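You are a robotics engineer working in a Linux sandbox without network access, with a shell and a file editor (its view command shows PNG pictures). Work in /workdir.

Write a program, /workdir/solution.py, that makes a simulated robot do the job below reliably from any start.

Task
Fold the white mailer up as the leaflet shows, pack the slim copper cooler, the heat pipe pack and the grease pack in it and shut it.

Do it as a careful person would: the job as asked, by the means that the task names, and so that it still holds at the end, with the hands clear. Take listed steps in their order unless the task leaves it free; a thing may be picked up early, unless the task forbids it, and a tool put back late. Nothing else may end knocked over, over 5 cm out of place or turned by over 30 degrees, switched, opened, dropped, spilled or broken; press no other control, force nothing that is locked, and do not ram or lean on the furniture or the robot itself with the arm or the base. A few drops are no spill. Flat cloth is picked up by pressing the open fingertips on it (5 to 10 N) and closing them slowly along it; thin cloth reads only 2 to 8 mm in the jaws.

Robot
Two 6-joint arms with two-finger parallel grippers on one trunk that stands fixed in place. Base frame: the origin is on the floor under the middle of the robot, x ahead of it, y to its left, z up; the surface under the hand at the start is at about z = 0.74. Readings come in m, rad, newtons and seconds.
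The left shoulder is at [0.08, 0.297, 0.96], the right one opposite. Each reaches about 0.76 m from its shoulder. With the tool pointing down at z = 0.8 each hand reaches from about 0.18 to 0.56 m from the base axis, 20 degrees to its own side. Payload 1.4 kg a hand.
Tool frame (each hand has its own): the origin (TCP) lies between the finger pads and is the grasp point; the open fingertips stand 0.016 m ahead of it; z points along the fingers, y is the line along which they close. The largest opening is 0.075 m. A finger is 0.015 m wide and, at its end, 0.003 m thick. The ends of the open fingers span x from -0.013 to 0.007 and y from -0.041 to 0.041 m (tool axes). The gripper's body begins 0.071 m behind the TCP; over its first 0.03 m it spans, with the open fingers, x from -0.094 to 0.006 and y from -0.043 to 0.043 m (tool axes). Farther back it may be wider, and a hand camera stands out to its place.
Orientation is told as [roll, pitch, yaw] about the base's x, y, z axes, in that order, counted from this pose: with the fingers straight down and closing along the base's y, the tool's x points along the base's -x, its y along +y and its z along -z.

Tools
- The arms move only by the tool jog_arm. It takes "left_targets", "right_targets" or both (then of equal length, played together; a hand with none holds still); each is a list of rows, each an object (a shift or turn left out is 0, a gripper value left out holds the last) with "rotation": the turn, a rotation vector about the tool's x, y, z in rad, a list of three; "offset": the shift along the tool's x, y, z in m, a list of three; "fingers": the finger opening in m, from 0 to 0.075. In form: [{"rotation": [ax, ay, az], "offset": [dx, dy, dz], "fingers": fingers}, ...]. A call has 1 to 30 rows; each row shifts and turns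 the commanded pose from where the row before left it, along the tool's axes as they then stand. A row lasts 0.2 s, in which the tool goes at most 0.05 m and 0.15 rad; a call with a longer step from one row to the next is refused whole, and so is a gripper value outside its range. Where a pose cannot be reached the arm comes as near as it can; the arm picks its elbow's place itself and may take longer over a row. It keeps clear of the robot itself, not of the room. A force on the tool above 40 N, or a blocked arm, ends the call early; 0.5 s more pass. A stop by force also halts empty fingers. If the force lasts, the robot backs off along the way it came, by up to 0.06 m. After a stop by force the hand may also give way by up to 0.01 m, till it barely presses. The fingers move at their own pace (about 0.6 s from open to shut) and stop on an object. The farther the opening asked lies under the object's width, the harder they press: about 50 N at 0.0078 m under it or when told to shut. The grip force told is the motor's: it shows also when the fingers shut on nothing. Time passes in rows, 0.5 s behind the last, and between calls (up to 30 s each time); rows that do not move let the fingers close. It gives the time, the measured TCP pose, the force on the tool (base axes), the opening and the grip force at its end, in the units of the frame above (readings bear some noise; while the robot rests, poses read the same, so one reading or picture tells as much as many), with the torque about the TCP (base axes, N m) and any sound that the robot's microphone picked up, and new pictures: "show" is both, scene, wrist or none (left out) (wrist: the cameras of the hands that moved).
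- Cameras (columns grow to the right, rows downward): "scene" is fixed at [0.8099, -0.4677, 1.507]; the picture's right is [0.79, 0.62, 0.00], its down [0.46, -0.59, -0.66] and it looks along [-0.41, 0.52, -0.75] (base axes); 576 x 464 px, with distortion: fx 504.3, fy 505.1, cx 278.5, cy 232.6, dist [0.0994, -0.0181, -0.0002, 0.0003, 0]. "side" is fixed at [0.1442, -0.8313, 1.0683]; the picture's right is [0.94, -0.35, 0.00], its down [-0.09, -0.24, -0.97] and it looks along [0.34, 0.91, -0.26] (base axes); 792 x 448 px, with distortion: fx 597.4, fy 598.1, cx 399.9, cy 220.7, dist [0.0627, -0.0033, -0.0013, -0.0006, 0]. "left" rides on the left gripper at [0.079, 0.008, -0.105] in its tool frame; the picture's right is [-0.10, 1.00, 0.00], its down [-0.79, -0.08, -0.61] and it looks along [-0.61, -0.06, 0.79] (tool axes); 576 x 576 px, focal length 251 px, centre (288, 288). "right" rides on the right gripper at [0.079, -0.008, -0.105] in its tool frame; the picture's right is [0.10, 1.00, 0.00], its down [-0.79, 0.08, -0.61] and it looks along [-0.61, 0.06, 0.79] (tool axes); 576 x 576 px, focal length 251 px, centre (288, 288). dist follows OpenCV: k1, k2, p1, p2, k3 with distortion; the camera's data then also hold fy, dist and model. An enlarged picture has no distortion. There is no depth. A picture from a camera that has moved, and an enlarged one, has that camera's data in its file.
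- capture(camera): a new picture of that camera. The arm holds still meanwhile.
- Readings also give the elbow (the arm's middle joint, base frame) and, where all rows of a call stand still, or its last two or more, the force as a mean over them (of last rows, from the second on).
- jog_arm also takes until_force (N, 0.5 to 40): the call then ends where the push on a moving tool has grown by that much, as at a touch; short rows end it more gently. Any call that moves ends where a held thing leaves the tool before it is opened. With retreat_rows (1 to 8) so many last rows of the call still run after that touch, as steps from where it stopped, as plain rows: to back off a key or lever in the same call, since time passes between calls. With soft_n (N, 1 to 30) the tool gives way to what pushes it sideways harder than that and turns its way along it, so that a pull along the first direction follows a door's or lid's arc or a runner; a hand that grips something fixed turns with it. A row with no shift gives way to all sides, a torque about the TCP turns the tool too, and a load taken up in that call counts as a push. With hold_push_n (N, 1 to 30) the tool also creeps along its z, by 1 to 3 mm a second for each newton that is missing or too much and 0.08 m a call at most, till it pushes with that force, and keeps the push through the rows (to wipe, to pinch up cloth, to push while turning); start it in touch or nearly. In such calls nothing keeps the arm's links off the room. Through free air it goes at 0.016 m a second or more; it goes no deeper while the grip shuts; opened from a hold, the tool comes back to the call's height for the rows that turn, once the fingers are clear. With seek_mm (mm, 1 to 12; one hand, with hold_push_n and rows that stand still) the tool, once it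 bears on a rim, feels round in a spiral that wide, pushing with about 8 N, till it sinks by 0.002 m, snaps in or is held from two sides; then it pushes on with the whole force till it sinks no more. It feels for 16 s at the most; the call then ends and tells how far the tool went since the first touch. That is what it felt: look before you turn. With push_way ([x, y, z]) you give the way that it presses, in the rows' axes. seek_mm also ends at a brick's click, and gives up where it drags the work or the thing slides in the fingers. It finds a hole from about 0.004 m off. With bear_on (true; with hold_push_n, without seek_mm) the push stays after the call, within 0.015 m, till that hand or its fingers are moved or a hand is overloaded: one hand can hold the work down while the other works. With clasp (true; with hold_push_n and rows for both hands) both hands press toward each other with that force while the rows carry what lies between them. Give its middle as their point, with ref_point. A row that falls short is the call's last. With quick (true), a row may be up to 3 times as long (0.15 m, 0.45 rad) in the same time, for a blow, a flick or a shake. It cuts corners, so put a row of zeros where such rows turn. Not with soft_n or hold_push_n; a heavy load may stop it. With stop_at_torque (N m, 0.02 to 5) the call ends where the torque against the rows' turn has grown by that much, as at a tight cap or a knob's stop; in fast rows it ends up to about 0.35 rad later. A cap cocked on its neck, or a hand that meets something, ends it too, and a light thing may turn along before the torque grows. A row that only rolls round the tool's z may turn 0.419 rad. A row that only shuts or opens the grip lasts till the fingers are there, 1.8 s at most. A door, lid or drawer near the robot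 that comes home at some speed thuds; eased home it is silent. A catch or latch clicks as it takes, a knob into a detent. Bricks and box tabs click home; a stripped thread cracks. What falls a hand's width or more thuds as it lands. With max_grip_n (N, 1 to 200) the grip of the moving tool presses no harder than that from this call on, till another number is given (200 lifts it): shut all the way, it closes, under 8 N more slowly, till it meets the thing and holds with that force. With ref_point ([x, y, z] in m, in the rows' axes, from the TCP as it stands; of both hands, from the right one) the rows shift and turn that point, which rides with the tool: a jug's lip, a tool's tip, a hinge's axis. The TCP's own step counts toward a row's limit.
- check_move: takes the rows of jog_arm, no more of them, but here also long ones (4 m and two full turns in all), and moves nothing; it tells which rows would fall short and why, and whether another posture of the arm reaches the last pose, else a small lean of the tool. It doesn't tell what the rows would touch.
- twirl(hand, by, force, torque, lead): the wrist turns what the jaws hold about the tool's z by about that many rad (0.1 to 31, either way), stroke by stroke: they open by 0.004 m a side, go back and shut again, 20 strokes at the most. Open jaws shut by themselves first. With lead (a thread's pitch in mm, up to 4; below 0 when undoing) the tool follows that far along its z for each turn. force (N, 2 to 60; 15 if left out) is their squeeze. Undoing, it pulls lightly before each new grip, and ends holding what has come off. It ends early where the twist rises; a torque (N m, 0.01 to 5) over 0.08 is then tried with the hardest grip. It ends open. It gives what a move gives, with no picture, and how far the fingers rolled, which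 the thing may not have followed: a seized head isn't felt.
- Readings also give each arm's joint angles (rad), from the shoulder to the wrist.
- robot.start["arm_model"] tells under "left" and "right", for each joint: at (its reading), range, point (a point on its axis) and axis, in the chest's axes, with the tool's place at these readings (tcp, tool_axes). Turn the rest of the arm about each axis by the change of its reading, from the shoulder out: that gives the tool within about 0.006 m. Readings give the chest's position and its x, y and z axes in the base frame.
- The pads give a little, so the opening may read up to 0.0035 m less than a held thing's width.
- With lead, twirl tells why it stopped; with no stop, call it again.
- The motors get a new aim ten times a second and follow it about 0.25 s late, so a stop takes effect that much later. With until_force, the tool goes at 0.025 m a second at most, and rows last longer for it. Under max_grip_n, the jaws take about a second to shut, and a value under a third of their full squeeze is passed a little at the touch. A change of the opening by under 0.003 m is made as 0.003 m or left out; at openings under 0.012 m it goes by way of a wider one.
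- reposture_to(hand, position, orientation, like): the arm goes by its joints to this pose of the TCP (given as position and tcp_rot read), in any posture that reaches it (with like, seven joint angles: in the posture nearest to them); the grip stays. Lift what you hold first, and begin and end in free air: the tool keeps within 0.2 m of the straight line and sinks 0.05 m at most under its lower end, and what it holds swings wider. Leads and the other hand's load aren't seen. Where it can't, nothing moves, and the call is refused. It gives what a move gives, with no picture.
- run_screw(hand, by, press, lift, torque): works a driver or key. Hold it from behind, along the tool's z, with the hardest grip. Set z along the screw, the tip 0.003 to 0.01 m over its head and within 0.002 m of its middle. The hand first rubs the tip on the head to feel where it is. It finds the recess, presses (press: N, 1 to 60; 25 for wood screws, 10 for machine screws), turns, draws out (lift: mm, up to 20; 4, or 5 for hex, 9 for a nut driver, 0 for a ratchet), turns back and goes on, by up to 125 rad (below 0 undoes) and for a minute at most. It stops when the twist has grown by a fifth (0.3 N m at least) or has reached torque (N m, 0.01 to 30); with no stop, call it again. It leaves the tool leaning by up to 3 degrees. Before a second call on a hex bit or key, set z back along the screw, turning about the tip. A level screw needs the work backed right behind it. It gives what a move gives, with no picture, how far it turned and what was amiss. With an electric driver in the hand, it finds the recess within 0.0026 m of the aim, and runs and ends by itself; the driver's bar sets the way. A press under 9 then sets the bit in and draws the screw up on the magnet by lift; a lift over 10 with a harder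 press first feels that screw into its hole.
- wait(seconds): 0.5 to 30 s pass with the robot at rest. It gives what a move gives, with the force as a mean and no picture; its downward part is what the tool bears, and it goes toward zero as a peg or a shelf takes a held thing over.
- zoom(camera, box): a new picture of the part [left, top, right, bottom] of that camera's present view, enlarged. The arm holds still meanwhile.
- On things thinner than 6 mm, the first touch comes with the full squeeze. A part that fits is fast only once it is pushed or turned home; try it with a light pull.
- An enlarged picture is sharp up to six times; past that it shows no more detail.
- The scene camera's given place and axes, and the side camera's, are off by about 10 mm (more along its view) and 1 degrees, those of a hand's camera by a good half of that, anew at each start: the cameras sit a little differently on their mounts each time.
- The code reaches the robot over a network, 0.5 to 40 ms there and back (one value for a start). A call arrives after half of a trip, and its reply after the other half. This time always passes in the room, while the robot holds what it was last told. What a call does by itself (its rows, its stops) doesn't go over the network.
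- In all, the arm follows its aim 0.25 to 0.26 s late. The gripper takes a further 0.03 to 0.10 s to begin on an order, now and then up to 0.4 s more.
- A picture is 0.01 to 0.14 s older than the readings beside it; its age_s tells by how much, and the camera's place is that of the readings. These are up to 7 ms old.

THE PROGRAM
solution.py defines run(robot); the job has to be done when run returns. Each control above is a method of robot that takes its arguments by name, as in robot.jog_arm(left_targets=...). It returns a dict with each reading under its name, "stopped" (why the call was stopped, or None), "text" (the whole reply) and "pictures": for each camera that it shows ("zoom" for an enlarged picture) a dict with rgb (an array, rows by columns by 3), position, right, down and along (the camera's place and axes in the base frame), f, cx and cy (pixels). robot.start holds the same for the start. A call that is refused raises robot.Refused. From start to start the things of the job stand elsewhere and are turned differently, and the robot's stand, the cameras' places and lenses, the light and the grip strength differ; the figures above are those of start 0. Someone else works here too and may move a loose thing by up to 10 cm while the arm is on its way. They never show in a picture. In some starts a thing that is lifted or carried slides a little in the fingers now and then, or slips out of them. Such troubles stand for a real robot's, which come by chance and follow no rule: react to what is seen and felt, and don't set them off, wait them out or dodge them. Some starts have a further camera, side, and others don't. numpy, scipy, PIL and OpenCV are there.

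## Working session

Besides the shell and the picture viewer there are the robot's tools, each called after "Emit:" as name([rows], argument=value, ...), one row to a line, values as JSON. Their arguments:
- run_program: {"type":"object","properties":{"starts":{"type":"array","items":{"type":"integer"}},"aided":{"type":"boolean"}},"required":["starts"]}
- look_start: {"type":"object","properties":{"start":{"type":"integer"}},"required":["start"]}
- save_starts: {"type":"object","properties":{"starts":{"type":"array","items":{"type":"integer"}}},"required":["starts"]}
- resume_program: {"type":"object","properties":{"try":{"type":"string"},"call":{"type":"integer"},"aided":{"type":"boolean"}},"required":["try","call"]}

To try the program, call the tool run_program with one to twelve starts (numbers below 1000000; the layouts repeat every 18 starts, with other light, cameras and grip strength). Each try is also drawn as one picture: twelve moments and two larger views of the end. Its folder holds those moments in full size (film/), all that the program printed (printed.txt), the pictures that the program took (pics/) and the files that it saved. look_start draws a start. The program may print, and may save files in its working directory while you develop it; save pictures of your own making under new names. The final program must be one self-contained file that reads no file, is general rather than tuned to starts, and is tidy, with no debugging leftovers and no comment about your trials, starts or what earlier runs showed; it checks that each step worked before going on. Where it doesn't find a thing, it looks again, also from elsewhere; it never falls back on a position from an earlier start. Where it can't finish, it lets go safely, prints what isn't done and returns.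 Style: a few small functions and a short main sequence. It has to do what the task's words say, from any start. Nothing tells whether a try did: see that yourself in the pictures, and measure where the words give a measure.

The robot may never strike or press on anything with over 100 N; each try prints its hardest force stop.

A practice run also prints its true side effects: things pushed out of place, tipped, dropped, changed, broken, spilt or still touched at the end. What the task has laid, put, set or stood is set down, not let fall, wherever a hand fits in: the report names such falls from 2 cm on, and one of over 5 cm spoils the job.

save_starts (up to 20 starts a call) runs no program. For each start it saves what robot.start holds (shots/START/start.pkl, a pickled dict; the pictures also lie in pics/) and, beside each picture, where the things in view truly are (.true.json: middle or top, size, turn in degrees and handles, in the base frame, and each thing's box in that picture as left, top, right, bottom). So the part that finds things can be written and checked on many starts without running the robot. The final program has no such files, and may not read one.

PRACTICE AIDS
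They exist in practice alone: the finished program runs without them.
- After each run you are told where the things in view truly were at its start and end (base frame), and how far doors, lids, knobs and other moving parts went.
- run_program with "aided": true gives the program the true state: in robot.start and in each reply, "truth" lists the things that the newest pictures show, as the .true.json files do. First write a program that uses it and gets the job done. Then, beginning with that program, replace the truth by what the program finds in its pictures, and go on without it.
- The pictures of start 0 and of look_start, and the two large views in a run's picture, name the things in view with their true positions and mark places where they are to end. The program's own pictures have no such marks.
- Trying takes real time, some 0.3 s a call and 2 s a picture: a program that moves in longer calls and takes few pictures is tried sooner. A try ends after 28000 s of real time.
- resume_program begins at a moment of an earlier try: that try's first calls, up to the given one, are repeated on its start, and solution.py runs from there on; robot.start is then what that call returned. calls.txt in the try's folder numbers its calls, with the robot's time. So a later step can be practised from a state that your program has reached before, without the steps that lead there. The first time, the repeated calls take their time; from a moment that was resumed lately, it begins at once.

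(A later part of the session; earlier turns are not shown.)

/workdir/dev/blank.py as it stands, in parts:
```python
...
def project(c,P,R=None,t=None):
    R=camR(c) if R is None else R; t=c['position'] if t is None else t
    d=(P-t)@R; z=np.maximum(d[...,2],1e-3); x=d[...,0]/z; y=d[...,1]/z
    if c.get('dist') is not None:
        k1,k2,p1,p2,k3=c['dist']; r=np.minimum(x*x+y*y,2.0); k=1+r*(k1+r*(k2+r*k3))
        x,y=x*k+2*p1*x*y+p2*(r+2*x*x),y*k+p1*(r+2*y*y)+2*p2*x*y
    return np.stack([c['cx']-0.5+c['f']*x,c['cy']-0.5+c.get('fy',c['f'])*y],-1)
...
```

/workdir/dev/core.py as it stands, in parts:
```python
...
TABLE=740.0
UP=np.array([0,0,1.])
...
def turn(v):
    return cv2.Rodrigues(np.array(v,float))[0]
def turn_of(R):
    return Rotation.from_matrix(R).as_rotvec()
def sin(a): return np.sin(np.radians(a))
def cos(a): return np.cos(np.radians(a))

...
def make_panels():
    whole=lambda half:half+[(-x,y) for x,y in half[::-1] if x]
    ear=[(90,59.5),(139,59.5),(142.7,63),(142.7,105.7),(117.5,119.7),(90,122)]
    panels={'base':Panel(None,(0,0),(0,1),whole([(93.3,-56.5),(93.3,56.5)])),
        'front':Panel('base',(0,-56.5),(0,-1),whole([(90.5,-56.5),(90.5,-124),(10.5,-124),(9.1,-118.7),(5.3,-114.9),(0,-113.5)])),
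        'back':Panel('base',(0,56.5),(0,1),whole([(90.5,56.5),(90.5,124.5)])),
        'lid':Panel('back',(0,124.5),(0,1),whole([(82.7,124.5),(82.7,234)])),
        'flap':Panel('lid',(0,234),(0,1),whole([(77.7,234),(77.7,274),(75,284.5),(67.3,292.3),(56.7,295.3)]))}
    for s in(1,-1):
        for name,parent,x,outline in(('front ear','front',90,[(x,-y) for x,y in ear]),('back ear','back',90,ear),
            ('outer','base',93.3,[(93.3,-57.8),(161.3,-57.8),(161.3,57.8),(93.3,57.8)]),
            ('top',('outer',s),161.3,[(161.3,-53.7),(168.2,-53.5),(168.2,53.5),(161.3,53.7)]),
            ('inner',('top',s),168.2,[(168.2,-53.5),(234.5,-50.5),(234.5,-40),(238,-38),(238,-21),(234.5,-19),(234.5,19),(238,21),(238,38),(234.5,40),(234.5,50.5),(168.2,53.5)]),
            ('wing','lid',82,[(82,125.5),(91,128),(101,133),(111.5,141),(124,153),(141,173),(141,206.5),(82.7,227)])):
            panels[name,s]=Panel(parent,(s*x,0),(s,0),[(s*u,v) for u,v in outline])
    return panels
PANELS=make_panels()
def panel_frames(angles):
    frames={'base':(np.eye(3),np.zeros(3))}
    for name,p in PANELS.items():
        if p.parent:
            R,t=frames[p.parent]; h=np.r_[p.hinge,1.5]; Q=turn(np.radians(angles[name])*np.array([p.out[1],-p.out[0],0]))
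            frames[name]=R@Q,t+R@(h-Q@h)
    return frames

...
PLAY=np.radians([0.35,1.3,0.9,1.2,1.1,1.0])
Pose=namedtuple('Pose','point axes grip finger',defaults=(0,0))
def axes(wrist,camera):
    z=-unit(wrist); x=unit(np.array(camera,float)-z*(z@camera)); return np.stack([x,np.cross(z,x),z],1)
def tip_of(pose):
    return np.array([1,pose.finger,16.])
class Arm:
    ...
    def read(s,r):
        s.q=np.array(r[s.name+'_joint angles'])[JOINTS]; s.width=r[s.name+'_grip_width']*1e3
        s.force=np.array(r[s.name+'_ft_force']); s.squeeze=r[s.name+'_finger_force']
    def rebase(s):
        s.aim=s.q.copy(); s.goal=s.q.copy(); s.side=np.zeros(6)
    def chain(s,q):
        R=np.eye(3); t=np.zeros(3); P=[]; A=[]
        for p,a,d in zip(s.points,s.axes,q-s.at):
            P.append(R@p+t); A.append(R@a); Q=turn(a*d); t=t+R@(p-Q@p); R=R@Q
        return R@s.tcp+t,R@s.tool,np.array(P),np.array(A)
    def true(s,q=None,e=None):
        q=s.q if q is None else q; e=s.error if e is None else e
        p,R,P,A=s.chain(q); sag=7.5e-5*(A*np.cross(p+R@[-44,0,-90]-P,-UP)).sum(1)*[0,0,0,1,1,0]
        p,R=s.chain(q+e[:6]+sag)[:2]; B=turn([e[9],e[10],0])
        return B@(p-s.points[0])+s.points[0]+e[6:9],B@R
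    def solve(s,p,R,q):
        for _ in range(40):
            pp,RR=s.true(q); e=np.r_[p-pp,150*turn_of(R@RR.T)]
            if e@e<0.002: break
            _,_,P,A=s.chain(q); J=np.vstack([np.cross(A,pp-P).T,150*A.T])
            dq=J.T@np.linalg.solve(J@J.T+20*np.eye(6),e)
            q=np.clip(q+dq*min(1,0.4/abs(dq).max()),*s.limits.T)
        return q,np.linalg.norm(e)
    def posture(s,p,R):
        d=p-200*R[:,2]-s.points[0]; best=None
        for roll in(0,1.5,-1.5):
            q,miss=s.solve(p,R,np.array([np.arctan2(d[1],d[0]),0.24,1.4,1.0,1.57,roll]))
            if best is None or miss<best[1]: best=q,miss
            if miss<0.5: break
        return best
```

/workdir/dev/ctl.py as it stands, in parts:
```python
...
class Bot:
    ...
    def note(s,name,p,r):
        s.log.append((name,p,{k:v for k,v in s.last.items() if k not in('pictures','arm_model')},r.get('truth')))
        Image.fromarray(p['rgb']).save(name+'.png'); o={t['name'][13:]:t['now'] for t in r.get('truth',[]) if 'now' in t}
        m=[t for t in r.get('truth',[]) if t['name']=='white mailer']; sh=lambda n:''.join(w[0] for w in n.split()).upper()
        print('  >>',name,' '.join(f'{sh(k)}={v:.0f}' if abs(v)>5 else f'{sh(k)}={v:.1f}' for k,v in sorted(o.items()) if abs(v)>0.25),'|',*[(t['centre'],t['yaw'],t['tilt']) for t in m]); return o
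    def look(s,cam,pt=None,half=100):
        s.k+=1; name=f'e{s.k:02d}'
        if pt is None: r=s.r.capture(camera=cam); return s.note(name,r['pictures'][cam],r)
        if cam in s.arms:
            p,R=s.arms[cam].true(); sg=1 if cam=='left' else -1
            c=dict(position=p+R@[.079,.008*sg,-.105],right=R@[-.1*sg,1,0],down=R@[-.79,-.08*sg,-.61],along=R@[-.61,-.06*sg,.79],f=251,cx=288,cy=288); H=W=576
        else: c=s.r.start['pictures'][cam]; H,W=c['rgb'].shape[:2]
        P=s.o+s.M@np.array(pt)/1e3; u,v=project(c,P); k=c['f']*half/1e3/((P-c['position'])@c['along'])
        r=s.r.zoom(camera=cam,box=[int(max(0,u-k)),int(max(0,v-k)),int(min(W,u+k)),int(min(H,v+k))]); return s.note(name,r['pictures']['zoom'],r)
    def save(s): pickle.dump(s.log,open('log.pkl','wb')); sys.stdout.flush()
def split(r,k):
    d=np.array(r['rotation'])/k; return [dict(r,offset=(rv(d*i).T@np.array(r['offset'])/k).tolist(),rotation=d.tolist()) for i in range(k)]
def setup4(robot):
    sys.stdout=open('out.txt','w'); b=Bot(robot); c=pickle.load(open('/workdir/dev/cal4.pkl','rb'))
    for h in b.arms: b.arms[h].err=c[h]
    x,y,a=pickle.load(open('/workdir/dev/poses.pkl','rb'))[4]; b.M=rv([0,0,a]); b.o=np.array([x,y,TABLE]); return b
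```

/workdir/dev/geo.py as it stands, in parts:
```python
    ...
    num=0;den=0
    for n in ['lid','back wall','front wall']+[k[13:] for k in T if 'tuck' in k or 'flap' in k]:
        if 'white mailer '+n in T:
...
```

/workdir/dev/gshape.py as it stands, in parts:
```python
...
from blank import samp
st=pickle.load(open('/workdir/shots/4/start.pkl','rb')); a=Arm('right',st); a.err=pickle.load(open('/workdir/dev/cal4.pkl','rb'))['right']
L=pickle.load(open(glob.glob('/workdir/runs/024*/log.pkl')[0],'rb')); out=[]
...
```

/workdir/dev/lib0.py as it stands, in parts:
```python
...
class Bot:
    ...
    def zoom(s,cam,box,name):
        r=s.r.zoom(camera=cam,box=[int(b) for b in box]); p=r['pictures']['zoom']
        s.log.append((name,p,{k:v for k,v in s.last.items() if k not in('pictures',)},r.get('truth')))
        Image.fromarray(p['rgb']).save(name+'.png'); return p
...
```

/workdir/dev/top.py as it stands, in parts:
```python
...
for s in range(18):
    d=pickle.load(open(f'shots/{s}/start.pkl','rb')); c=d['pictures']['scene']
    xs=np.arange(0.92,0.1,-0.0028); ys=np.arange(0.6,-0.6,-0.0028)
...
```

```bash
cd /workdir; cat >> dev/core.py <<'E'
    def rows(s,path):
        """Rows that lead the joints through the path, each aimed past its dead band."""
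        rows=[]; p0,R0=s.chain(s.aim)[:2]
        for q,grip in path:
            s.side=np.clip(s.side+(q-s.goal)/0.003,-1,1); s.goal=q; s.aim=q+PLAY*s.side
            p,R=s.chain(s.aim)[:2]; rows.append((R0.T@(p-p0)/1e3,turn_of(R0.T@R),grip)); p0,R0=p,R
        return rows
    def correction(s):
        error=s.goal-s.q; lead=s.aim-s.q; p0,R0=s.chain(s.aim)[:2]
        s.aim=np.where(abs(error)<0.0015,s.q+0.7*lead,np.where(error*lead>0,s.aim+error,s.goal+0.85*PLAY*np.sign(error)))
        p,R=s.chain(s.aim)[:2]
        return [(R0.T@(p-p0)/1e3,turn_of(R0.T@R),None)]

class Trouble(Exception): pass

class Hands:
    """Moves the two arms (keys 1: right, -1: left) through poses given in the mailer's frame, in mm."""
    def __init__(s,robot,start):
        s.robot=robot; s.arm={1:Arm('right',start),-1:Arm('left',start)}; s.place=np.zeros(3)
    def frame(s):
        return turn([0,0,s.place[2]]),np.r_[s.place[:2],TABLE]
    def tip(s,h,finger=0):
        M,o=s.frame(); p,R=s.arm[h].true(); return M.T@(p+R@[1,finger,16]-o)
    def take(s,reply):
        for a in s.arm.values(): a.read(reply)
        s.reply=reply; return reply
    def send(s,rows,**options):
        parts=[max(1,*[int(np.ceil(max(np.linalg.norm(o)/0.048,np.linalg.norm(r)/0.145))) for o,r,_ in step]) for step in zip(*rows.values())]
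        calls={}
        for h,steps in rows.items():
            out=calls[s.arm[h].name+'_targets']=[]
            for (o,r,grip),n in zip(steps,parts):
                for i in range(n):
                    out.append({'offset':(turn(r*i/n).T@o/n).tolist(),'rotation':(r/n).tolist()})
                    if grip is not None and grip!=s.arm[h].grip: out[-1]['fingers']=grip/1e3; s.arm[h].grip=grip
        for i in range(0,sum(parts),30):
            chunk={k:v[i:i+30] for k,v in calls.items()}
            text=s.robot.check_move(**chunk)['text']
            if 'every row' not in text: print('   SHORT',text[:300])
            if s.take(s.robot.jog_arm(**chunk,**options))['stopped']:
                print('   STOPPED',s.reply['stopped'])
                for h in rows: s.arm[h].rebase()
                return False
        return True
    def play(s,paths,settle,**options):
        n=max(map(len,paths.values()))+1
        done=s.send({h:s.arm[h].rows(path+path[-1:]*(n-len(path))) for h,path in paths.items()},**options)
        for _ in range(settle):
            if done and any(np.linalg.norm(s.arm[h].true()[0]-s.arm[h].true(s.arm[h].goal)[0])>0.8 for h in paths):
                s.send({h:s.arm[h].correction() for h in paths})
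        return done
    def target(s,pose):
        M,o=s.frame(); R=M@pose.axes; return o+M@np.array(pose.point,float)-R@tip_of(pose),R
    def line(s,h,poses,step):
        a=s.arm[h]; q=a.goal; p0,R0=a.true(q); path=[]
        for pose in poses:
            p1,R1=s.target(pose); tip=tip_of(pose); t0,t1=p0+R0@tip,p1+R1@tip; d=turn_of(R0.T@R1)
            n=max(1,int(np.ceil(max(np.linalg.norm(t1-t0)/step,np.linalg.norm(d)/min(0.12,step/150)))))
            for i in range(1,n+1):
                R=R0@turn(d*i/n); q,miss=a.solve(t0+(t1-t0)*i/n-R@tip,R,q); path.append((q,pose.grip))
            if miss>1: print('   UNREACHABLE',h,np.round(pose.point),round(miss,1),np.degrees(q).round())
            p0,R0=p1,R1
        return path
    def move(s,poses,step=20,settle=0,**options):
        """Straight lines of the fingertip; poses maps each moving hand to a list."""
        return s.play({h:s.line(h,p,step) for h,p in poses.items()},settle,**options)
    def swing(s,poses,settle=0):
        """Free-air travel, linear in the joints."""
        paths={}
        for h,stops in poses.items():
            a=s.arm[h]; q0=a.goal; paths[h]=[]
            for pose in stops:
                q1,miss=a.posture(*s.target(pose))
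                if miss>1: print('   UNREACHABLE',h,np.round(pose.point),round(miss,1),np.degrees(q1).round())
                (p0,R0),(p1,R1)=a.true(q0),a.true(q1)
                n=1+int(max(np.linalg.norm(p1-p0)/38,np.linalg.norm(turn_of(R0.T@R1))/0.125,abs(q1-q0).max()/0.13))
                paths[h]+=[(q0+(q1-q0)*i/n,pose.grip) for i in range(1,n+1)]; q0=q1
        return s.play(paths,settle)
E
cat > dev/devh.py <<'E'
import sys,pickle,os,glob
from core import *
from PIL import Image
from blank import project
from matplotlib.path import Path as _P
np.set_printoptions(precision=1,suppress=True,linewidth=200)
E
python3 -c "import matplotlib" 2>&1; cat > dev/devh.py <<'E'
import sys,pickle,os,glob
from core import *
from PIL import Image
from blank import project
np.set_printoptions(precision=1,suppress=True,linewidth=200)
TN={'front wall':'front','back wall':'back','lid':'lid','tuck flap':'flap'}
for w,s in(('right',1),('left',-1)):
    for a,b in(('front ear','front ear'),('back ear','back ear'),('outer wall','outer'),('wall top','top'),('inner wall','inner'),('lid wing','wing')): TN[w+' '+a]=(b,s)
def sh(k): return k[0].upper()+(k[1] if k=='flap' else '') if isinstance(k,str) else ''.join(w[0] for w in k[0].split())+'+-'[k[1]<0]
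def gpoints(g):
    t=[0,10,22,39,51,58,70]; xm=[-5,-11,-20,-40,-60,-80,-98]; th=[2.5,5,8,12,16,18,20]; P=[]; lab=[]
    for k in(1,-1):
        for d in np.arange(0,80,4.):
            x0=np.interp(d,t,xm); T=np.interp(d,t,th)
            for x in np.linspace(x0,7,int((7-x0)/4)+2):
                for y in(0,T*np.interp(x,[x0,max(x0+1,-10)],[.4,1])): P.append((x,k*(g/2+y),16-d)); lab.append('f%+d t%d'%(k,d))
    W=max(43,g/2+22)
    for x in np.linspace(-94,6,21):
        for y in np.linspace(-W,W,21):
            for d in(80 if abs(y)>43 else 87,100): P.append((x,y,16-d)); lab.append('rail')
    for a in range(0,360,12):
        for d in range(100,211,8): P.append((-44+29*cos(a),29*sin(a),16-d)); lab.append('cyl')
        for d in range(210,290,8): P.append((-44+50*cos(a),50*sin(a),16-d)); lab.append('wrist')
    for x in np.linspace(70,100,6):
        for y in np.linspace(-18,18,6):
            for d in(108,124,140): P.append((x,y,16-d)); lab.append('cam')
    for x in range(-15,80,5): P.append((x,0,-125)); lab.append('stalk')
    return np.array(P),lab
def pdist(P,poly):
    A=np.array(poly,float); B=np.roll(A,-1,0); d=B-A; v=P[:,None,:2]-A
    t=np.clip((v*d).sum(2)/(d*d).sum(1),0,1); e=np.linalg.norm(v-t[...,None]*d,axis=2).min(1)
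    c=((A[:,1]>P[:,1:2])!=(B[:,1]>P[:,1:2]))&(P[:,:1]<A[:,0]+d[:,0]*(P[:,1:2]-A[:,1])/np.where(d[:,1]==0,1e-9,d[:,1]))
    return np.hypot(np.where(c.sum(1)%2,0,e),P[:,2]-1.5)-1.5
class Counter:
    def __init__(s,r,n): s.r=r; s.n=n; s.start=r.start
    def __getattr__(s,k):
        f=getattr(s.r,k)
        def g(**a): s.n+=1; return f(**a)
        return g
class Dev(Hands):
    fake=False; k=0; verbose=True
    def move(s,poses,*a,**k):
        r=Hands.move(s,poses,*a,**k); s.report(poses); return r
    def swing(s,poses,*a,**k):
        r=Hands.swing(s,poses,*a,**k); s.report(poses); return r
    def report(s,poses):
        if not s.verbose: return
        for h,p in poses.items():
            a=s.arm[h]; p=p[-1]
            if s.fake: print(' LR'[(h+3)//2],np.round(p.point),'q',np.degrees(a.goal).round().astype(int).tolist(),s.clear(h))
            else: print(' LR'[(h+3)//2],np.round(p.point),'e',s.tip(h,p.finger)-p.point,'F',(s.frame()[0].T@a.force).round(),'w %.1f/%.0f t %.0f'%(a.width,a.squeeze,s.reply['clock']))
    def cloud(s,h,q=None):
        a=s.arm[h]; p,R=a.true(a.goal if q is None else q); G,lab=gpoints(a.grip); return G@R.T+p,lab
    def clear(s,h):
        W,lab=s.cloud(h); M,o=s.frame(); P=(W-o)@M; out=[]; deep=np.array([not(l[0]=='f' and int(l.split('t')[1])<9) for l in lab])
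        for n,(R,t) in panel_frames(s.angle).items():
            d=pdist((P-t)@R,PANELS[n].outline)+np.where(deep,0,0 if abs(R[2,2])<.999 else 99)
            d=d+np.where(P[:,2]<12,99*(abs(R[2,2])>.999),0); i=d.argmin()
            if d[i]<7: out.append('%s:%.0f(%s)'%(sh(n),d[i],lab[i]))
        d=np.linalg.norm(np.maximum(W[:,[0,2]]-[172,850],0),axis=1); i=d.argmin()
        if d[i]<10: out.append('BEAM:%.0f(%s)'%(d[i] if d[i] else (W[:,0]-172)[d==0].min(),lab[i]))
        body=np.array([l[0]!='f' for l in lab]); 
        if P[body,2].min()<25: out.append('TABLE:%.0f'%P[body,2].min())
        from scipy.spatial import cKDTree
        d=cKDTree(s.cloud(-h)[0]).query(W)[0].min()
        if d<45: out.append('ARM:%.0f'%d)
        return ' '.join(out)
    def play(s,paths,settle,**o):
        if not s.fake: return Hands.play(s,paths,settle,**o)
        for h,p in paths.items():
            a=s.arm[h]; a.q=a.goal=a.aim=p[-1][0]; a.grip=a.width=p[-1][1]
        s.time+=0.7+0.2*max(map(len,paths.values()))+settle*.7
        return True
    def wait(s,t):
        if s.fake: s.time+=t
        else: s.take(s.robot.wait(seconds=t))
    def look(s,cam,pt=None,half=100,sync=False):
        if s.fake: return
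        s.k+=1; name=f'e{s.k:02d}'; M,o=s.frame()
        if cam in(1,-1):
            p,R=s.arm[cam].true(); sg=-cam; cam=s.arm[cam].name
            c=dict(position=(p+R@[79,8*sg,-105])/1e3,right=R@[-.1*sg,1,0],down=R@[-.79,-.08*sg,-.61],along=R@[-.61,-.06*sg,.79],f=251,cx=288,cy=288); H=W=576
        else: c=s.start['pictures'][cam]; H,W=c['rgb'].shape[:2]
        if pt is None: r=s.robot.capture(camera=cam); pic=r['pictures'][cam]
        else:
            P=(o+M@pt)/1e3; u,v=project(c,P); k=c['f']*half/1e3/((P-c['position'])@c['along'])
            r=s.robot.zoom(camera=cam,box=[int(max(0,u-k)),int(max(0,v-k)),int(min(W,u+k)),int(min(H,v+k))]); pic=r['pictures']['zoom']
        Image.fromarray(pic['rgb']).save(name+'.png'); T=r.get('truth',[])
        pickle.dump((cam,pic,T,{h:a.q for h,a in s.arm.items()},s.place.copy()),open(name+'.pkl','wb'))
        now={TN[t['name'][13:]]:t['now'] for t in T if 'now' in t}; s.now=now; m=[t for t in T if t['name']=='white mailer']
        print('  >>',name,' '.join(f'{sh(k)}={v:.0f}' for k,v in sorted(now.items(),key=lambda kv:sh(kv[0])) if abs(v)>0.6),'|',*[(t['centre'],t['yaw'],t['tilt']) for t in m])
        if sync and m:
            new=np.r_[np.array(m[0]['centre'][:2])*1e3,np.radians(m[0]['yaw'])]; d=new-s.place; d[2]=(d[2]+np.pi)%(2*np.pi)-np.pi
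            s.place=s.place+np.where(abs(d)>[.7,.7,.011],d,0)
        sys.stdout.flush(); return now
    def mark(s,name):
        if s.fake: print('-----',name,round(s.time)); return
        r=s.robot; s.calls=r.n; s.robot=None; s.reply=dict(s.reply,pictures=None); s.where=os.path.basename(os.getcwd())
        pickle.dump(s,open(f'/workdir/dev/marks/{name}.pkl','wb')); s.robot=r; print('----- MARK',name,s.where,'call',r.n); sys.stdout.flush()
def begin(robot,mark=None,start=4,cx=None):
    if robot is not None: sys.stdout=open('out.txt','w')
    if mark and robot is not None:
        b=pickle.load(open(f'/workdir/dev/marks/{mark}.pkl','rb')); b.robot=Counter(robot,b.calls); b.k=0; return b
    st=pickle.load(open(f'/workdir/shots/{start}/start.pkl','rb')); b=Dev(robot and Counter(robot,0),st); b.start=st; b.angle={k:0 for k in PANELS}
    c=pickle.load(open('/workdir/dev/cal4.pkl','rb'))
    for a in b.arm.values(): a.error=c[a.name].copy(); a.error[6:9]*=1e3; a.error[11:14]*=1e3
    x,y,a=pickle.load(open('/workdir/dev/poses.pkl','rb'))[start]; b.place=np.array([cx or x*1e3,y*1e3,a]); b.fake=robot is None; b.time=0
    return b
E
mkdir -p dev/marks
```

```text
Traceback (most recent call last):
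  File "<string>", line 1, in <module>
    import matplotlib
ModuleNotFoundError: No module named 'matplotlib'
```

```bash
cd /workdir; cat > dev/steps.py <<'E'
from core import *
X,Y=np.array([1.,0,0]),np.array([0,1.,0])
def hand(out,camera,lean,tilt=0):
    """Tool axes: jaws across a crease, wrist tipped by tilt to the camera's side and then by lean outward."""
    return turn(np.radians(lean)*np.cross(UP,out))@axes(UP*cos(tilt)+camera*sin(tilt),camera)
def outer(R,out,grip):
    return np.sign(R[:,1]@out)*grip/2
def raised(pose,z):
    return pose._replace(point=np.r_[pose.point[:2],z])
def holder(h,x,y,lean=30,tilt=15):
    return Pose(np.array([x,y,-13.]),hand(h*X,-Y,lean,tilt),0)
def rest(h): return Pose(np.array([h*270,-20,130.]),hand(h*X,-Y,10,0),0)

def prise(b,h,name,hinge,out,camera,length,tilt=0,also={},top=36):
    grip=length+4; R=hand(out,camera,3.5,tilt); k=outer(R,out,grip)
    edge=Pose(hinge+out*(length+5.3)+10*UP,R,grip,k)
    b.swing({h:[raised(edge,70)],**also}); b.move({h:[edge]},settle=2)
    b.move({h:[raised(edge,-20)]},6)
    b.move({h:[raised(edge,-20)._replace(grip=length-24)]},max_grip_n=10)
    w=length if b.fake else b.arm[h].width; k=-np.sign(k)*w/2
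    pivot=hinge+4*out if b.fake else b.tip(h,k); pivot[2]=-17
    roll=[Pose(pivot,hand(out,camera,-a,tilt),length-24,k) for a in list(range(-1,5))+list(range(5,top-5,2))]
    b.move({h:roll},6); b.look('side',hinge+out*30+20*UP,70)
    b.move({h:[raised(roll[-1],6)]},6)
    b.move({h:[roll[-1]._replace(point=pivot-5*out+29*UP,grip=75)]},6,max_grip_n=200)
    b.move({h:[Pose(pivot-10*out+77*UP,hand(out,camera,-10,tilt),75,k)]},12)
    b.angle[name]=12

def overfold(b,h,name,hinge,out,camera,length,to,hold,lean=40,tilt=0,grip=0):
    R=hand(out,camera,lean,tilt); k=outer(R,out,grip); r=length-12
    at=lambda u,z:Pose(hinge+u*out+z*UP,R,grip,k)
    arc=lambda a:at(r*cos(a),1.5+r*sin(a))
    gap=4 if grip else 16
    b.swing({h:[at(length+gap,60)],-h:[raised(hold,60)]})
    b.move({h:[at(length+gap,12)],-h:[raised(hold,8)]},settle=1)
    b.move({h:[at(length+gap,3.5)],-h:[hold]},8)
    b.move({h:[at(length-7,4)]+[arc(a) for a in np.linspace(20,to-2,14)]},10,settle=1)
    b.angle[name]=to; b.look('side',hinge+30*UP,80); b.wait(4)
    b.move({h:[arc(a) for a in np.linspace(to-12,70,7)]+[at(r*cos(70)+8,length+25)]},14)
    b.angle[name]=90; b.move({-h:[raised(hold,60)]})
    b.look('side',hinge+30*UP,80,True)

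def front_wall(b):
    H=np.array([45,-56.5,0])
    prise(b,1,'front',H,-Y,X,67.5,also={-1:[rest(-1)]}); b.look('side',H,80,True)
    overfold(b,1,'front',H,-Y,X,67.5,152,holder(-1,-75,0),lean=22,grip=75)

def front_ear(b,h):
    H=np.array([h*90,-56.5,0]); R=hand(h*X,-Y,45,0); hold=holder(-h,-h*55,15)
    arc=lambda a,z=18:Pose(H+40*(h*X*cos(a)+Y*sin(a))+[0,np.interp(a,[60,120],[-5,6]),z],R)
    b.swing({h:[arc(-30,110)],-h:[raised(hold,110)]}); b.move({h:[arc(-30)],-h:[raised(hold,8)]},settle=1)
    b.move({-h:[hold]},8)
    b.move({h:[arc(a) for a in np.linspace(-15,160,16)]},10,settle=1); b.angle['front ear',h]=155
    b.look('scene',H+30*UP,90); b.wait(4)
    b.move({h:[arc(a) for a in np.linspace(145,65,7)]},14); b.angle['front ear',h]=90
    b.move({h:[arc(55,110)],-h:[raised(hold,110)]}); b.look('scene',H+30*UP,90,True)

def back_ear(b,h):
    H=np.array([h*90,80,0])
    prise(b,h,('back ear',h),H,h*X,-Y,52.7,tilt=22,also={-h:[rest(-h)]}); b.look('side',H,80,True)
    overfold(b,h,('back ear',h),H,h*X,-Y,52.7,157,holder(-h,-h*35,70,40,15),tilt=10)

def side_lift(b,h):
    H=np.array([h*168.2,0,0])
    prise(b,h,('inner',h),H,h*X,-Y,66.3,also={-h:[rest(-h)]}); b.look('side',H,80,True)
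E
cat > dev/fk.py <<'E'
import sys; sys.path.insert(0,'/workdir/dev')
from devh import *; from steps import *
b=begin(None,cx=float(sys.argv[1]))
exec(sys.argv[2])
E
python3 dev/fk.py 359 "front_wall(b); b.mark('fw'); front_ear(b,1); b.mark('fe'); back_ear(b,1); b.mark('be'); side_lift(b,1); b.mark('s')"
```

```text
R [  45. -129.   70.] q [60, 28, 104, 43, 93, -29] 
L [-270.  -20.  130.] q [-3, 13, 112, 52, 80, -1] 
R [  45. -129.   10.] q [60, 35, 108, 32, 93, -29] 
R [  45. -129.  -20.] q [60, 40, 109, 26, 93, -29] 
R [  45. -129.  -20.] q [60, 40, 109, 26, 93, -29] 
R [ 45. -60. -17.] q [48, 56, 79, 62, 69, -45] 
R [ 45. -60.   6.] q [48, 54, 79, 65, 69, -45] 
R [ 45. -56.  12.] q [47, 54, 77, 67, 69, -46] 
R [ 45. -50.  60.] q [53, 36, 93, 54, 82, -36] 
R [  45. -128.   60.] q [68, 23, 115, 31, 111, -22] 
L [-75.   0.  60.] q [23, 17, 132, 0, 70, 33] 
R [  45. -128.   12.] q [69, 30, 118, 21, 111, -22] F:5(f+1 t0) BEAM:1(rail)
L [-75.   0.   8.] q [23, 28, 134, -13, 70, 33] 
R [  45. -128.    4.] q [69, 31, 118, 19, 111, -22] BEAM:1(rail)
L [-75.   0. -13.] q [23, 33, 135, -18, 70, 33] 
R [45. -8. 29.] q [52, 37, 102, 25, 108, -38] ARM:31
R [ 45. -83.  92.] q [62, 22, 107, 37, 110, -29] 
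L [-75.   0.  60.] q [23, 17, 132, 0, 70, 33] ARM:40
----- fw 36
R [125. -82. 110.] q [14, 8, 138, 18, 47, 21] 
L [-55.  15. 110.] q [25, 14, 123, 12, 71, 35] 
R [125. -82.  18.] q [14, 29, 142, -8, 47, 21] fe+:-1(f+1 t32) BEAM:4(cam)
L [-55.  15.   8.] q [25, 31, 129, -11, 71, 35] 
L [-55.  15. -13.] q [25, 35, 129, -16, 71, 35] 
R [ 52. -37.  18.] q [25, 36, 128, -10, 50, 35] 
R [107. -24.  18.] q [15, 35, 127, 0, 47, 22] 
R [113. -29. 110.] q [14, 18, 125, 21, 47, 20] 
L [-55.  15. 110.] q [25, 14, 123, 12, 71, 35] 
----- fe 57
R [148.  80.  70.] q [28, 28, 105, 23, 98, 29] 
L [-270.  -20.  130.] q [-3, 13, 112, 52, 80, -1] 
R [148.  80.  10.] q [29, 36, 109, 11, 98, 29] 
R [148.  80. -20.] q [29, 40, 110, 6, 98, 29] 
R [148.  80. -20.] q [29, 40, 110, 6, 98, 29] 
R [ 94.  80. -17.] q [40, 55, 81, 42, 126, 36] F:0(cam) fe+:-1(cam)
R [94. 80.  6.] q [40, 52, 80, 45, 126, 36] F:3(cam)
R [89. 80. 12.] q [41, 52, 79, 47, 126, 37] F:3(cam)
R [84. 80. 60.] q [35, 36, 94, 34, 111, 32] 
R [159.  80.  60.] q [5, 34, 110, 16, 52, 16] 
L [-35.  70.  60.] q [21, 32, 116, -4, 61, 36] 
R [159.  80.  12.] q [5, 42, 111, 7, 52, 17] 
L [-35.  70.   8.] q [21, 40, 117, -14, 61, 36] F:1(cam) fe-:1(cam)
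R [159.  80.   4.] q [5, 43, 111, 6, 52, 17] 
L [-35.  70. -13.] q [21, 44, 117, -17, 61, 36] F:-0(cam) fe-:-1(cam) TABLE:23
R [53. 80. 19.] q [21, 43, 107, 0, 58, 34] 
R [112.  80.  78.] q [12, 32, 108, 14, 55, 25] 
L [-35.  70.  60.] q [21, 32, 116, -4, 61, 36] 
----- be 92
R [240.   0.  70.] q [17, 25, 110, 42, 87, 18] 
L [-270.  -20.  130.] q [-3, 13, 112, 52, 80, -1] 
R [240.   0.  10.] q [17, 33, 114, 30, 87, 18] 
R [240.   0. -20.] q [17, 38, 115, 24, 87, 18] 
R [240.   0. -20.] q [17, 38, 115, 24, 87, 18] 
R [172.   0. -17.] q [32, 49, 95, 50, 115, 36] 
R [172.   0.   6.] q [32, 46, 94, 54, 115, 36] 
R [167.   0.  12.] q [32, 45, 93, 56, 114, 37] 
R [162.   0.  60.] q [25, 31, 103, 48, 99, 26] 
----- s 109
```

```bash
cd /workdir; python3 - <<'E'
s=open('dev/steps.py').read()
s=s.replace("R=hand(h*X,-Y,45,0); hold=holder(-h,-h*55,15)","R=axes(h*X*sin(42)+UP*cos(42),h*X-Y*1.3); hold=holder(-h,-h*45,10,25,5)")
s=s.replace("arc(-30,110)","arc(-33,110)").replace("arc(-30)","arc(-33)")
s=s.replace("holder(-1,-75,0)","holder(-1,-80,-10,35,10)")
s=s.replace("holder(-h,-h*35,70,40,15),tilt=10","holder(-h,-h*35,35,30,10),tilt=10")
open('dev/steps.py','w').write(s)
E
python3 dev/fk.py 359 "back_ear(b,1); back_ear(b,-1); b.mark('be');side_lift(b,1); side_lift(b,-1); front_wall(b); b.mark('fw'); front_ear(b,1); front_ear(b,-1); b.mark('fe')" | grep -E ":|---|UNR"
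```

```text
R [ 35.  35. -13.] q [29, 42, 113, -3, 70, 38] be+:-1(f-1 t76)
----- be 71
R [  45. -128.   12.] q [69, 30, 118, 21, 111, -22] F:5(f+1 t0) BEAM:1(rail)
R [  45. -128.    4.] q [69, 31, 118, 19, 111, -22] BEAM:1(rail)
R [45. -8. 29.] q [52, 37, 102, 25, 108, -38] ARM:42
----- fw 139
R [124. -83.  18.] q [20, 23, 143, -6, 51, -2] fe+:-1(f+1 t32) BEAM:7(cam)
L [-45.  10. -13.] q [27, 39, 116, 5, 71, 32] be-:-1(f+1 t72)
R [ 52. -37.  18.] q [29, 32, 127, -5, 54, 8] F:4(f+1 t60)
L [-124.  -83.   18.] q [14, 22, 144, -1, 50, -10] fe-:-1(f-1 t32)
R [45. 10.  8.] q [31, 38, 111, 10, 72, 36] fe+:4(f-1 t60)
R [ 45.  10. -13.] q [31, 41, 112, 6, 72, 36] fe+:1(f-1 t68) be+:-1(f-1 t72)
L [-52. -37.  18.] q [25, 30, 130, -4, 53, 3] F:4(f-1 t60)
----- fe 178
```

```bash
cd /workdir; python3 - <<'E'
s=open('dev/steps.py').read()
s=s.replace("R=axes(h*X*sin(42)+UP*cos(42),h*X-Y*1.3); hold=holder(-h,-h*45,10,25,5)","R=axes(h*X*sin(40)+UP*cos(40),h*X); hold=holder(-h,-h*35,10,12,8)")
s=s.replace("arc(-33,110)","arc(-38,110)").replace("arc(-33)","arc(-38)").replace("np.interp(a,[60,120],[-5,6])","np.interp(a,[60,120],[-3,3])")
s=s.replace("holder(-1,-80,-10,35,10)","holder(-1,-75,-25,25,0)")
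s=s.replace("holder(-h,-h*35,35,30,10),tilt=10","holder(-h,-h*25,35,15,15),tilt=10")
open('dev/steps.py','w').write(s)
E
python3 dev/fk.py 359 "back_ear(b,1); back_ear(b,-1); b.mark('be');side_lift(b,1); side_lift(b,-1); front_wall(b); b.mark('fw'); front_ear(b,1); front_ear(b,-1); b.mark('fe')" | grep -E ":|---|UNR"
cat > solution.py <<'E'
import sys; sys.path.insert(0,'/workdir/dev')
from devh import *; from steps import *
def run(robot):
    b=begin(robot)
    back_ear(b,1); b.mark('be1'); back_ear(b,-1); b.mark('be2')
    side_lift(b,1); side_lift(b,-1); b.mark('sl')
    front_wall(b); b.mark('fw'); front_ear(b,1); b.mark('fe1'); front_ear(b,-1); b.mark('fe2')
E
```

```text
----- be 71
R [  45. -128.   12.] q [69, 30, 118, 21, 111, -22] F:5(f+1 t0) BEAM:1(rail)
R [  45. -128.    4.] q [69, 31, 118, 19, 111, -22] BEAM:1(rail)
L [-75. -25. -13.] q [24, 36, 122, 7, 68, 28] be-:2(f-1 t60)
R [45. -8. 29.] q [52, 37, 102, 25, 108, -38] ARM:23
L [-75. -25.  60.] q [24, 24, 119, 22, 68, 28] ARM:32
----- fw 139
R [ 52. -40.  18.] q [36, 25, 133, -8, 59, -45] F:-1(f+1 t52) fe+:-1(f+1 t52)
L [-52. -40.  18.] q [32, 22, 137, -7, 57, -49] F:-1(f-1 t52) fe-:-1(f-1 t52)
----- fe 179
```

```bash
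cd /workdir; python3 - <<'E'
s=open('dev/steps.py').read()
s=s.replace("R=axes(h*X*sin(40)+UP*cos(40),h*X); hold","R=lambda a:axes(h*X*sin(40)+UP*cos(40)+Y*np.interp(a,[90,160],[0,0.25]),h*X); hold")
s=s.replace("[-3,3]),z],R)","[-3,3]),z],R(a))")
s=s.replace("holder(-1,-75,-25,25,0)","holder(-1,-115,0,20,5)")
open('dev/steps.py','w').write(s)
E
python3 dev/fk.py 359 "b.angle['back ear',1]=b.angle['back ear',-1]=90; front_wall(b); b.mark('fw'); front_ear(b,1); front_ear(b,-1); b.mark('fe')" | grep -E ":|---|UNR"
```

```text
R [  45. -128.   12.] q [69, 30, 118, 21, 111, -22] F:5(f+1 t0) BEAM:1(rail)
R [  45. -128.    4.] q [69, 31, 118, 19, 111, -22] BEAM:1(rail)
----- fw 36
R [ 52. -40.  18.] q [32, 34, 116, 18, 49, -47] ARM:41
L [-52. -40.  18.] q [28, 33, 119, 19, 49, -52] ARM:41
----- fe 75
```

Emit:
run_program(starts=[4], aided=true)

```text
start 4: the program ran to its end; ended at 213 s after 205 calls; force stops 0; side effects: none; picture: runs/025_start4/film.png
truly, at the start (base frame, m): white mailer middle [0.359, 0.013, 0.741], turned -90.0 degrees; slim copper cooler middle [0.464, 0.322, 0.748], turned 128.0 degrees; white mailer inside top [0.363, 0.013, 0.743], turned -90.0 degrees; heat pipe pack middle [0.448, -0.297, 0.748], turned -32.0 degrees; grease pack middle [0.633, 0.233, 0.748], turned -173.0 degrees; white mailer right outer wall middle [0.358, -0.115, 0.741], turned to -0.0 degrees (shut 90.0, open 0.0); white mailer right front ear middle [0.269, -0.101, 0.741], turned to -0.0 degrees (shut 90.0, open 0.0); white mailer right wall top middle [0.358, -0.152, 0.741], turned to 0.0 degrees (shut 90.0, open 0.0); white mailer right inner wall middle [0.358, -0.189, 0.741], turned to 0.0 degrees (shut 90.0, open 0.0); white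 mailer right back ear middle [0.448, -0.103, 0.741], turned to 0.0 degrees (shut 90.0, open 0.0); white mailer front wall middle [0.269, 0.014, 0.741], turned to 0.0 degrees (shut 90.0, open 0.0); white mailer back wall middle [0.45, 0.012, 0.741], turned to -0.0 degrees (shut 90.0, open 0.0); white mailer right lid wing middle [0.538, -0.096, 0.741], turned to 0.0 degrees (shut 90.0, open 0.0); white mailer left front ear middle [0.271, 0.129, 0.741], turned to -0.0 degrees (shut 90.0, open 0.0); white mailer lid middle [0.539, 0.011, 0.741], turned to -0.0 degrees (shut 90.0, open 0.0); white mailer left outer wall middle [0.361, 0.14, 0.741], turned to -0.0 degrees (shut 90.0, open 0.0)
truly, at the end (base frame, m): white mailer middle [0.383, 0.01, 0.741], turned -89.0 degrees; slim copper cooler middle [0.464, 0.322, 0.748], turned 128.0 degrees; white mailer inside top [0.387, 0.01, 0.743], turned -89.0 degrees; heat pipe pack middle [0.448, -0.297, 0.748], turned -32.0 degrees; grease pack middle [0.633, 0.233, 0.748], turned -173.0 degrees; white mailer left outer wall middle [0.382, 0.137, 0.742], turned to 0.0 degrees (shut 90.0, open 0.0); white mailer left wall top middle [0.381, 0.175, 0.742], turned to 0.0 degrees (shut 90.0, open 0.0); white mailer left front ear middle [0.293, 0.124, 0.742], turned to 0.0 degrees (shut 90.0, open 0.0); white mailer left inner wall middle [0.381, 0.211, 0.747], turned to 9.0 degrees (shut 90.0, open 0.0); white mailer right outer wall middle [0.384, -0.118, 0.741], turned to -0.0 degrees (shut 90.0, open 0.0); white mailer back wall middle [0.474, 0.011, 0.742], turned to 0.0 degrees (shut 90.0, open 0.0); white mailer right back ear middle [0.473, -0.104, 0.742], turned to 0.0 degrees (shut 90.0, open 0.0); white mailer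 front wall middle [0.293, 0.009, 0.742], turned to 0.1 degrees (shut 90.0, open 0.0); white mailer left back ear middle [0.471, 0.126, 0.742], turned to 0.0 degrees (shut 90.0, open 0.0); white mailer right front ear middle [0.295, -0.106, 0.742], turned to 0.0 degrees (shut 90.0, open 0.0); white mailer right wall top middle [0.385, -0.155, 0.742], turned to 0.1 degrees (shut 90.0, open 0.0)
truly, parts that move: white mailer right outer wall turns from 90 (shut) to 0 (open) degrees: -0 at the start, -0 to 0.2 on the way, -0 at the end; white mailer right front ear turns from 90 (shut) to 0 (open) degrees: -0 at the start, -0 to -0 on the way, 0 at the end; white mailer right wall top turns from 90 (shut) to 0 (open) degrees: 0 at the start, -0.1 to 2.7 on the way, 0.1 at the end; white mailer right inner wall turns from 90 (shut) to 0 (open) degrees: 0 at the start, 0 to 28.7 on the way, 9.6 at the end; white mailer right back ear turns from 90 (shut) to 0 (open) degrees: 0 at the start, 0 to 0 on the way, 0 at the end; white mailer front wall turns from 90 (shut) to 0 (open) degrees: 0 at the start, 0 to 0.1 on the way, 0.1 at the end; white mailer back wall turns from 90 (shut) to 0 (open) degrees: -0 at the start, -0 to -0 on the way, 0 at the end; white mailer right lid wing turns from 90 (shut) to 0 (open) degrees: 0 at the start, 0 to 0 on the way, 0 at the end
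```

```bash
cd /workdir; head -24 runs/025_start4/out.txt | cut -c1-130; grep -n -E "MARK|SHORT|STOP|UNR" runs/025_start4/out.txt | cut -c1-200;  grep -A22 "MARK be2" runs/025_start4/out.txt | head -14| cut -c1-130; grep -A10 "MARK sl" runs/025_start4/out.txt | cut -c1-130
```

```text
R [148.  80.  70.] e [ 1.7  0.1 -1.5] F [0. 0. 3.] w 57.0/0 t 2
L [-270.  -20.  130.] e [ 1.9  1.5 -2.6] F [-1.  8.  0.] w 0.0/44 t 2
R [148.  80.  10.] e [ 0.5 -1.2 -2.1] F [ 1. -1. -4.] w 57.0/0 t 5
R [148.  80. -20.] e [ 1.8 -1.6 19.4] F [ 2. -5. 18.] w 57.0/0 t 7
R [148.  80. -20.] e [ 0.5  5.2 18.9] F [ 4. -5. 17.] w 39.7/7 t 13
R [100.  85. -17.] e [-9.7 12.9 18.8] F [ 5. -5.  7.] w 28.7/0 t 18
  >> e01  | ([0.37, 0.018, 0.742], -87.0, 0)
R [100.  85.   6.] e [1.3 0.9 0.5] F [ 0. -0. -4.] w 28.9/0 t 19
R [95. 85. 12.] e [5.1 4.2 7.1] F [ 4. -4. -1.] w 75.0/0 t 20
R [90. 85. 60.] e [ 2.9 -2.1 -4.2] F [-6.  6. -1.] w 75.0/0 t 22
  >> e02  | ([0.369, 0.024, 0.742], -87.0, 0)
R [159.  80.  60.] e [3.9 0.9 0.4] F [0. 0. 4.] w 0.0/41 t 25
L [-25.  35.  60.] e [ 0.6 -3.2  0.3] F [-3. -6.  1.] w 0.0/44 t 25
R [159.  80.  12.] e [1.2 2.7 2.1] F [ 1. -5.  2.] w 0.0/40 t 27
L [-25.  35.   8.] e [-1.1 -1.3 -1.3] F [-2. -4.  1.] w 0.0/45 t 27
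R [159.  80.   4.] e [ 1.7 -0.5  0.4] F [1. 0. 4.] w 0.0/41 t 28
L [-25.  35. -13.] e [ 2.3 -1.8 15.4] F [-3. -2. 15.] w 0.0/44 t 28
R [53. 80. 19.] e [ 0.9  1.3 -0.3] F [ 1. -7.  4.] w 0.0/41 t 34
  >> e03  | ([0.369, 0.023, 0.741], -87.0, 0)
R [112.  80.  78.] e [ 0.1 -2.5 -4.8] F [-1. -1. -5.] w 0.0/41 t 41
L [-25.  35.  60.] e [ 2.4 -1.9 -1.4] F [-0.  2. -4.] w 0.0/44 t 42
  >> e04  | ([0.369, 0.023, 0.741], -87.0, 0)
----- MARK be1 025_start4 call 41
L [-148.   80.   70.] e [ 0.1 -2.7 -2.2] F [ 4.  6. -2.] w 56.2/0 t 45
23:----- MARK be1 025_start4 call 41
46:----- MARK be2 025_start4 call 82
69:----- MARK sl 025_start4 call 126
92:----- MARK fw 025_start4 call 167
104:----- MARK fe1 025_start4 call 186
116:----- MARK fe2 025_start4 call 205
----- MARK be2 025_start4 call 82
R [240.   0.  70.] e [ 1.1 -0.9 -2.6] F [-3.  8. -2.] w 69.9/0 t 87
L [-270.  -20.  130.] e [ 0.3 -3.1 -1.1] F [1. 8. 0.] w 0.0/39 t 87
R [240.   0.  10.] e [ 0.5 -0.6 -0.5] F [ 1. -4. -0.] w 69.9/0 t 90
R [240.   0. -20.] e [ 1.5 -4.  17.3] F [ 1. -5. 17.] w 69.7/0 t 92
R [240.   0. -20.] e [ 4.4 -3.8 16.9] F [ 4. -4. 17.] w 54.1/6 t 97
R [182.  -4. -17.] e [-1.7  0.2 23.1] F [ 4. -5. 13.] w 54.1/6 t 102
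  >> e09 i+=29 t+=3 | ([0.376, 0.011, 0.742], -91.0, 0)
R [182.  -4.   6.] e [0.  0.2 5.1] F [ 1. -1. -1.] w 43.9/0 t 104
R [177.  -4.  12.] e [0.6 1.1 0.9] F [ 2. -1. -2.] w 74.9/0 t 105
R [172.  -4.  60.] e [ 1.1  0.8 -2.6] F [-5.  7. -1.] w 74.9/0 t 107
  >> e10 i+=10 | ([0.376, 0.012, 0.742], -91.0, 0)
L [-240.    0.   70.] e [ 2.  -7.  -3.6] F [-2. -5.  2.] w 70.3/0 t 109
R [270. -20. 130.] e [ 3.3  1.  -0.4] F [-1.  7.  1.] w 0.0/42 t 109
----- MARK sl 025_start4 call 126
R [  45. -129.   70.] e [-1.3 -1.8 -1.6] F [ 6. -3.  1.] w 71.8/0 t 132
L [-270.  -20.  130.] e [ 0.2 -3.2 -1.4] F [1. 6. 1.] w 0.0/44 t 132
R [  45. -129.   10.] e [ 0.8 -0.2 -0.1] F [ 2. -2. -3.] w 71.8/0 t 136
R [  45. -129.  -20.] e [ 0.5 -2.  18.8] F [-0.  0. 17.] w 71.8/0 t 137
R [  45. -129.  -20.] e [ 0.6 -6.5 18.7] F [ 2. -4. 17.] w 53.8/7 t 143
R [ 45. -73. -17.] e [-1.5  2.1 16.9] F [ 5. -7.  8.] w 42.4/0 t 148
  >> e13 i+=10 i-=9 | ([0.375, 0.012, 0.742], -91.0, 0)
R [ 45. -73.   6.] e [-1.5  3.3 -2.8] F [-4.  2. -5.] w 42.6/0 t 149
R [ 45. -68.  12.] e [-0.7 -1.6  0.4] F [ 2. -4. -1.] w 74.5/0 t 150
R [ 45. -63.  60.] e [ 1.1 -1.6 -3.7] F [-7.  7. -0.] w 74.5/0 t 152
```

```bash
cd /workdir; cat > solution.py <<'E'
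import sys; sys.path.insert(0,'/workdir/dev')
from devh import *; from steps import *
def run(robot):
    b=begin(robot); b.verbose=False; L=[]
    take=b.take
    def t2(r):
        take(r); L.append({h:(a.aim.copy(),a.q.copy(),r[a.name+'_ft_force'],r[a.name+'_moment']) for h,a in b.arm.items()}); return r
    b.take=t2
    for hinge,out,camera,length,tilt in((np.array([90,80,0]),X,-Y,52.7,18),(np.array([168.2,0,0]),X,-Y,66.3,0),(np.array([45,-56.5,0]),-Y,X,67.5,0)):
        grip=length+4; R=hand(out,camera,7,tilt); k=outer(R,out,grip)
        edge=Pose(hinge+out*(length+7)+10*UP,R,grip,k)
        b.swing({1:[raised(edge,70)],-1:[rest(-1)]}); b.move({1:[edge]},settle=2)
        for z in(4,-2,-8,-14,-20): b.move({1:[raised(edge,z)]},6); print(z,b.tip(1,k),b.tip(1,-k),b.frame()[0].T@b.arm[1].force)
        for a in (6,5,4,3,2,1,0,-1,-2,-3,-4):
            b.move({1:[Pose(hinge+out*(length+7)-20*UP,hand(out,camera,a,tilt),grip,k)]},6)
            print(a,b.tip(1,k),b.tip(1,-k),(b.frame()[0].T@b.arm[1].force).round(),np.round(b.frame()[0].T@b.reply['right_moment']*100))
        b.move({1:[raised(edge,70)]})
    pickle.dump(L,open('L.pkl','wb'))
E
```

```text
(no output)
```

Emit:
run_program(starts=[4])

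```text
start 4: the program ran to its end; ended at 66 s after 126 calls; force stops 0; side effects: none; picture: runs/026_start4/film.png
truly, at the start (base frame, m): white mailer middle [0.359, 0.013, 0.741], turned -90.0 degrees; slim copper cooler middle [0.464, 0.322, 0.748], turned 128.0 degrees; white mailer inside top [0.363, 0.013, 0.743], turned -90.0 degrees; heat pipe pack middle [0.448, -0.297, 0.748], turned -32.0 degrees; grease pack middle [0.633, 0.233, 0.748], turned -173.0 degrees; white mailer right outer wall middle [0.358, -0.115, 0.741], turned to -0.0 degrees (shut 90.0, open 0.0); white mailer right front ear middle [0.269, -0.101, 0.741], turned to -0.0 degrees (shut 90.0, open 0.0); white mailer right wall top middle [0.358, -0.152, 0.741], turned to 0.0 degrees (shut 90.0, open 0.0); white mailer right inner wall middle [0.358, -0.189, 0.741], turned to 0.0 degrees (shut 90.0, open 0.0); white mailer right back ear middle [0.448, -0.103, 0.741], turned to 0.0 degrees (shut 90.0, open 0.0); white mailer front wall middle [0.269, 0.014, 0.741], turned to 0.0 degrees (shut 90.0, open 0.0); white mailer back wall middle [0.45, 0.012, 0.741], turned to -0.0 degrees (shut 90.0, open 0.0); white mailer right lid wing middle [0.538, -0.096, 0.741], turned to 0.0 degrees (shut 90.0, open 0.0); white mailer left front ear middle [0.271, 0.129, 0.741], turned to -0.0 degrees (shut 90.0, open 0.0); white mailer lid middle [0.539, 0.011, 0.741], turned to -0.0 degrees (shut 90.0, open 0.0); white mailer left outer wall middle [0.361, 0.14, 0.741], turned to -0.0 degrees (shut 90.0, open 0.0)
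truly, at the end (base frame, m): white mailer middle [0.358, 0.012, 0.742], turned -91.0 degrees; slim copper cooler middle [0.464, 0.322, 0.748], turned 128.0 degrees; white mailer inside top [0.362, 0.012, 0.743], turned -91.0 degrees; heat pipe pack middle [0.448, -0.297, 0.748], turned -32.0 degrees; grease pack middle [0.633, 0.233, 0.748], turned -173.0 degrees; white mailer front wall middle [0.268, 0.013, 0.742], turned to 0.0 degrees (shut 90.0, open 0.0); white mailer right front ear middle [0.268, -0.102, 0.742], turned to 0.0 degrees (shut 90.0, open 0.0); white mailer right outer wall middle [0.357, -0.115, 0.742], turned to 0.0 degrees (shut 90.0, open 0.0); white mailer left inner wall middle [0.361, 0.214, 0.742], turned to -0.0 degrees (shut 90.0, open 0.0); white mailer right wall top middle [0.356, -0.152, 0.742], turned to -0.1 degrees (shut 90.0, open 0.0); white mailer left wall top middle [0.36, 0.177, 0.742], turned to -0.0 degrees (shut 90.0, open 0.0); white mailer left front ear middle [0.271, 0.129, 0.742], turned to 0.0 degrees (shut 90.0, open 0.0); white mailer left outer wall middle [0.36, 0.14, 0.742], turned to 0.0 degrees (shut 90.0, open 0.0); white mailer right inner wall middle [0.356, -0.189, 0.742], turned to 0.1 degrees (shut 90.0, open 0.0); white mailer back wall middle [0.449, 0.011, 0.742], turned to -0.0 degrees (shut 90.0, open 0.0); white mailer right back ear middle [0.446, -0.104, 0.742], turned to 0.0 degrees (shut 90.0, open 0.0)
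truly, parts that move: white mailer right outer wall turns from 90 (shut) to 0 (open) degrees: -0 at the start, -0 to -0 on the way, 0 at the end; white mailer right front ear turns from 90 (shut) to 0 (open) degrees: -0 at the start, -0 to -0 on the way, 0 at the end; white mailer right wall top turns from 90 (shut) to 0 (open) degrees: 0 at the start, -0.1 to 0 on the way, -0.1 at the end; white mailer right inner wall turns from 90 (shut) to 0 (open) degrees: 0 at the start, 0 to 0.1 on the way, 0.1 at the end; white mailer right back ear turns from 90 (shut) to 0 (open) degrees: 0 at the start, 0 to 0 on the way, 0 at the end; white mailer front wall turns from 90 (shut) to 0 (open) degrees: 0 at the start, 0 to 0 on the way, 0 at the end; white mailer back wall turns from 90 (shut) to 0 (open) degrees: -0 at the start, -0 to -0 on the way, -0 at the end; white mailer right lid wing turns from 90 (shut) to 0 (open) degrees: 0 at the start, 0 to 0 on the way, 0 at the end
```

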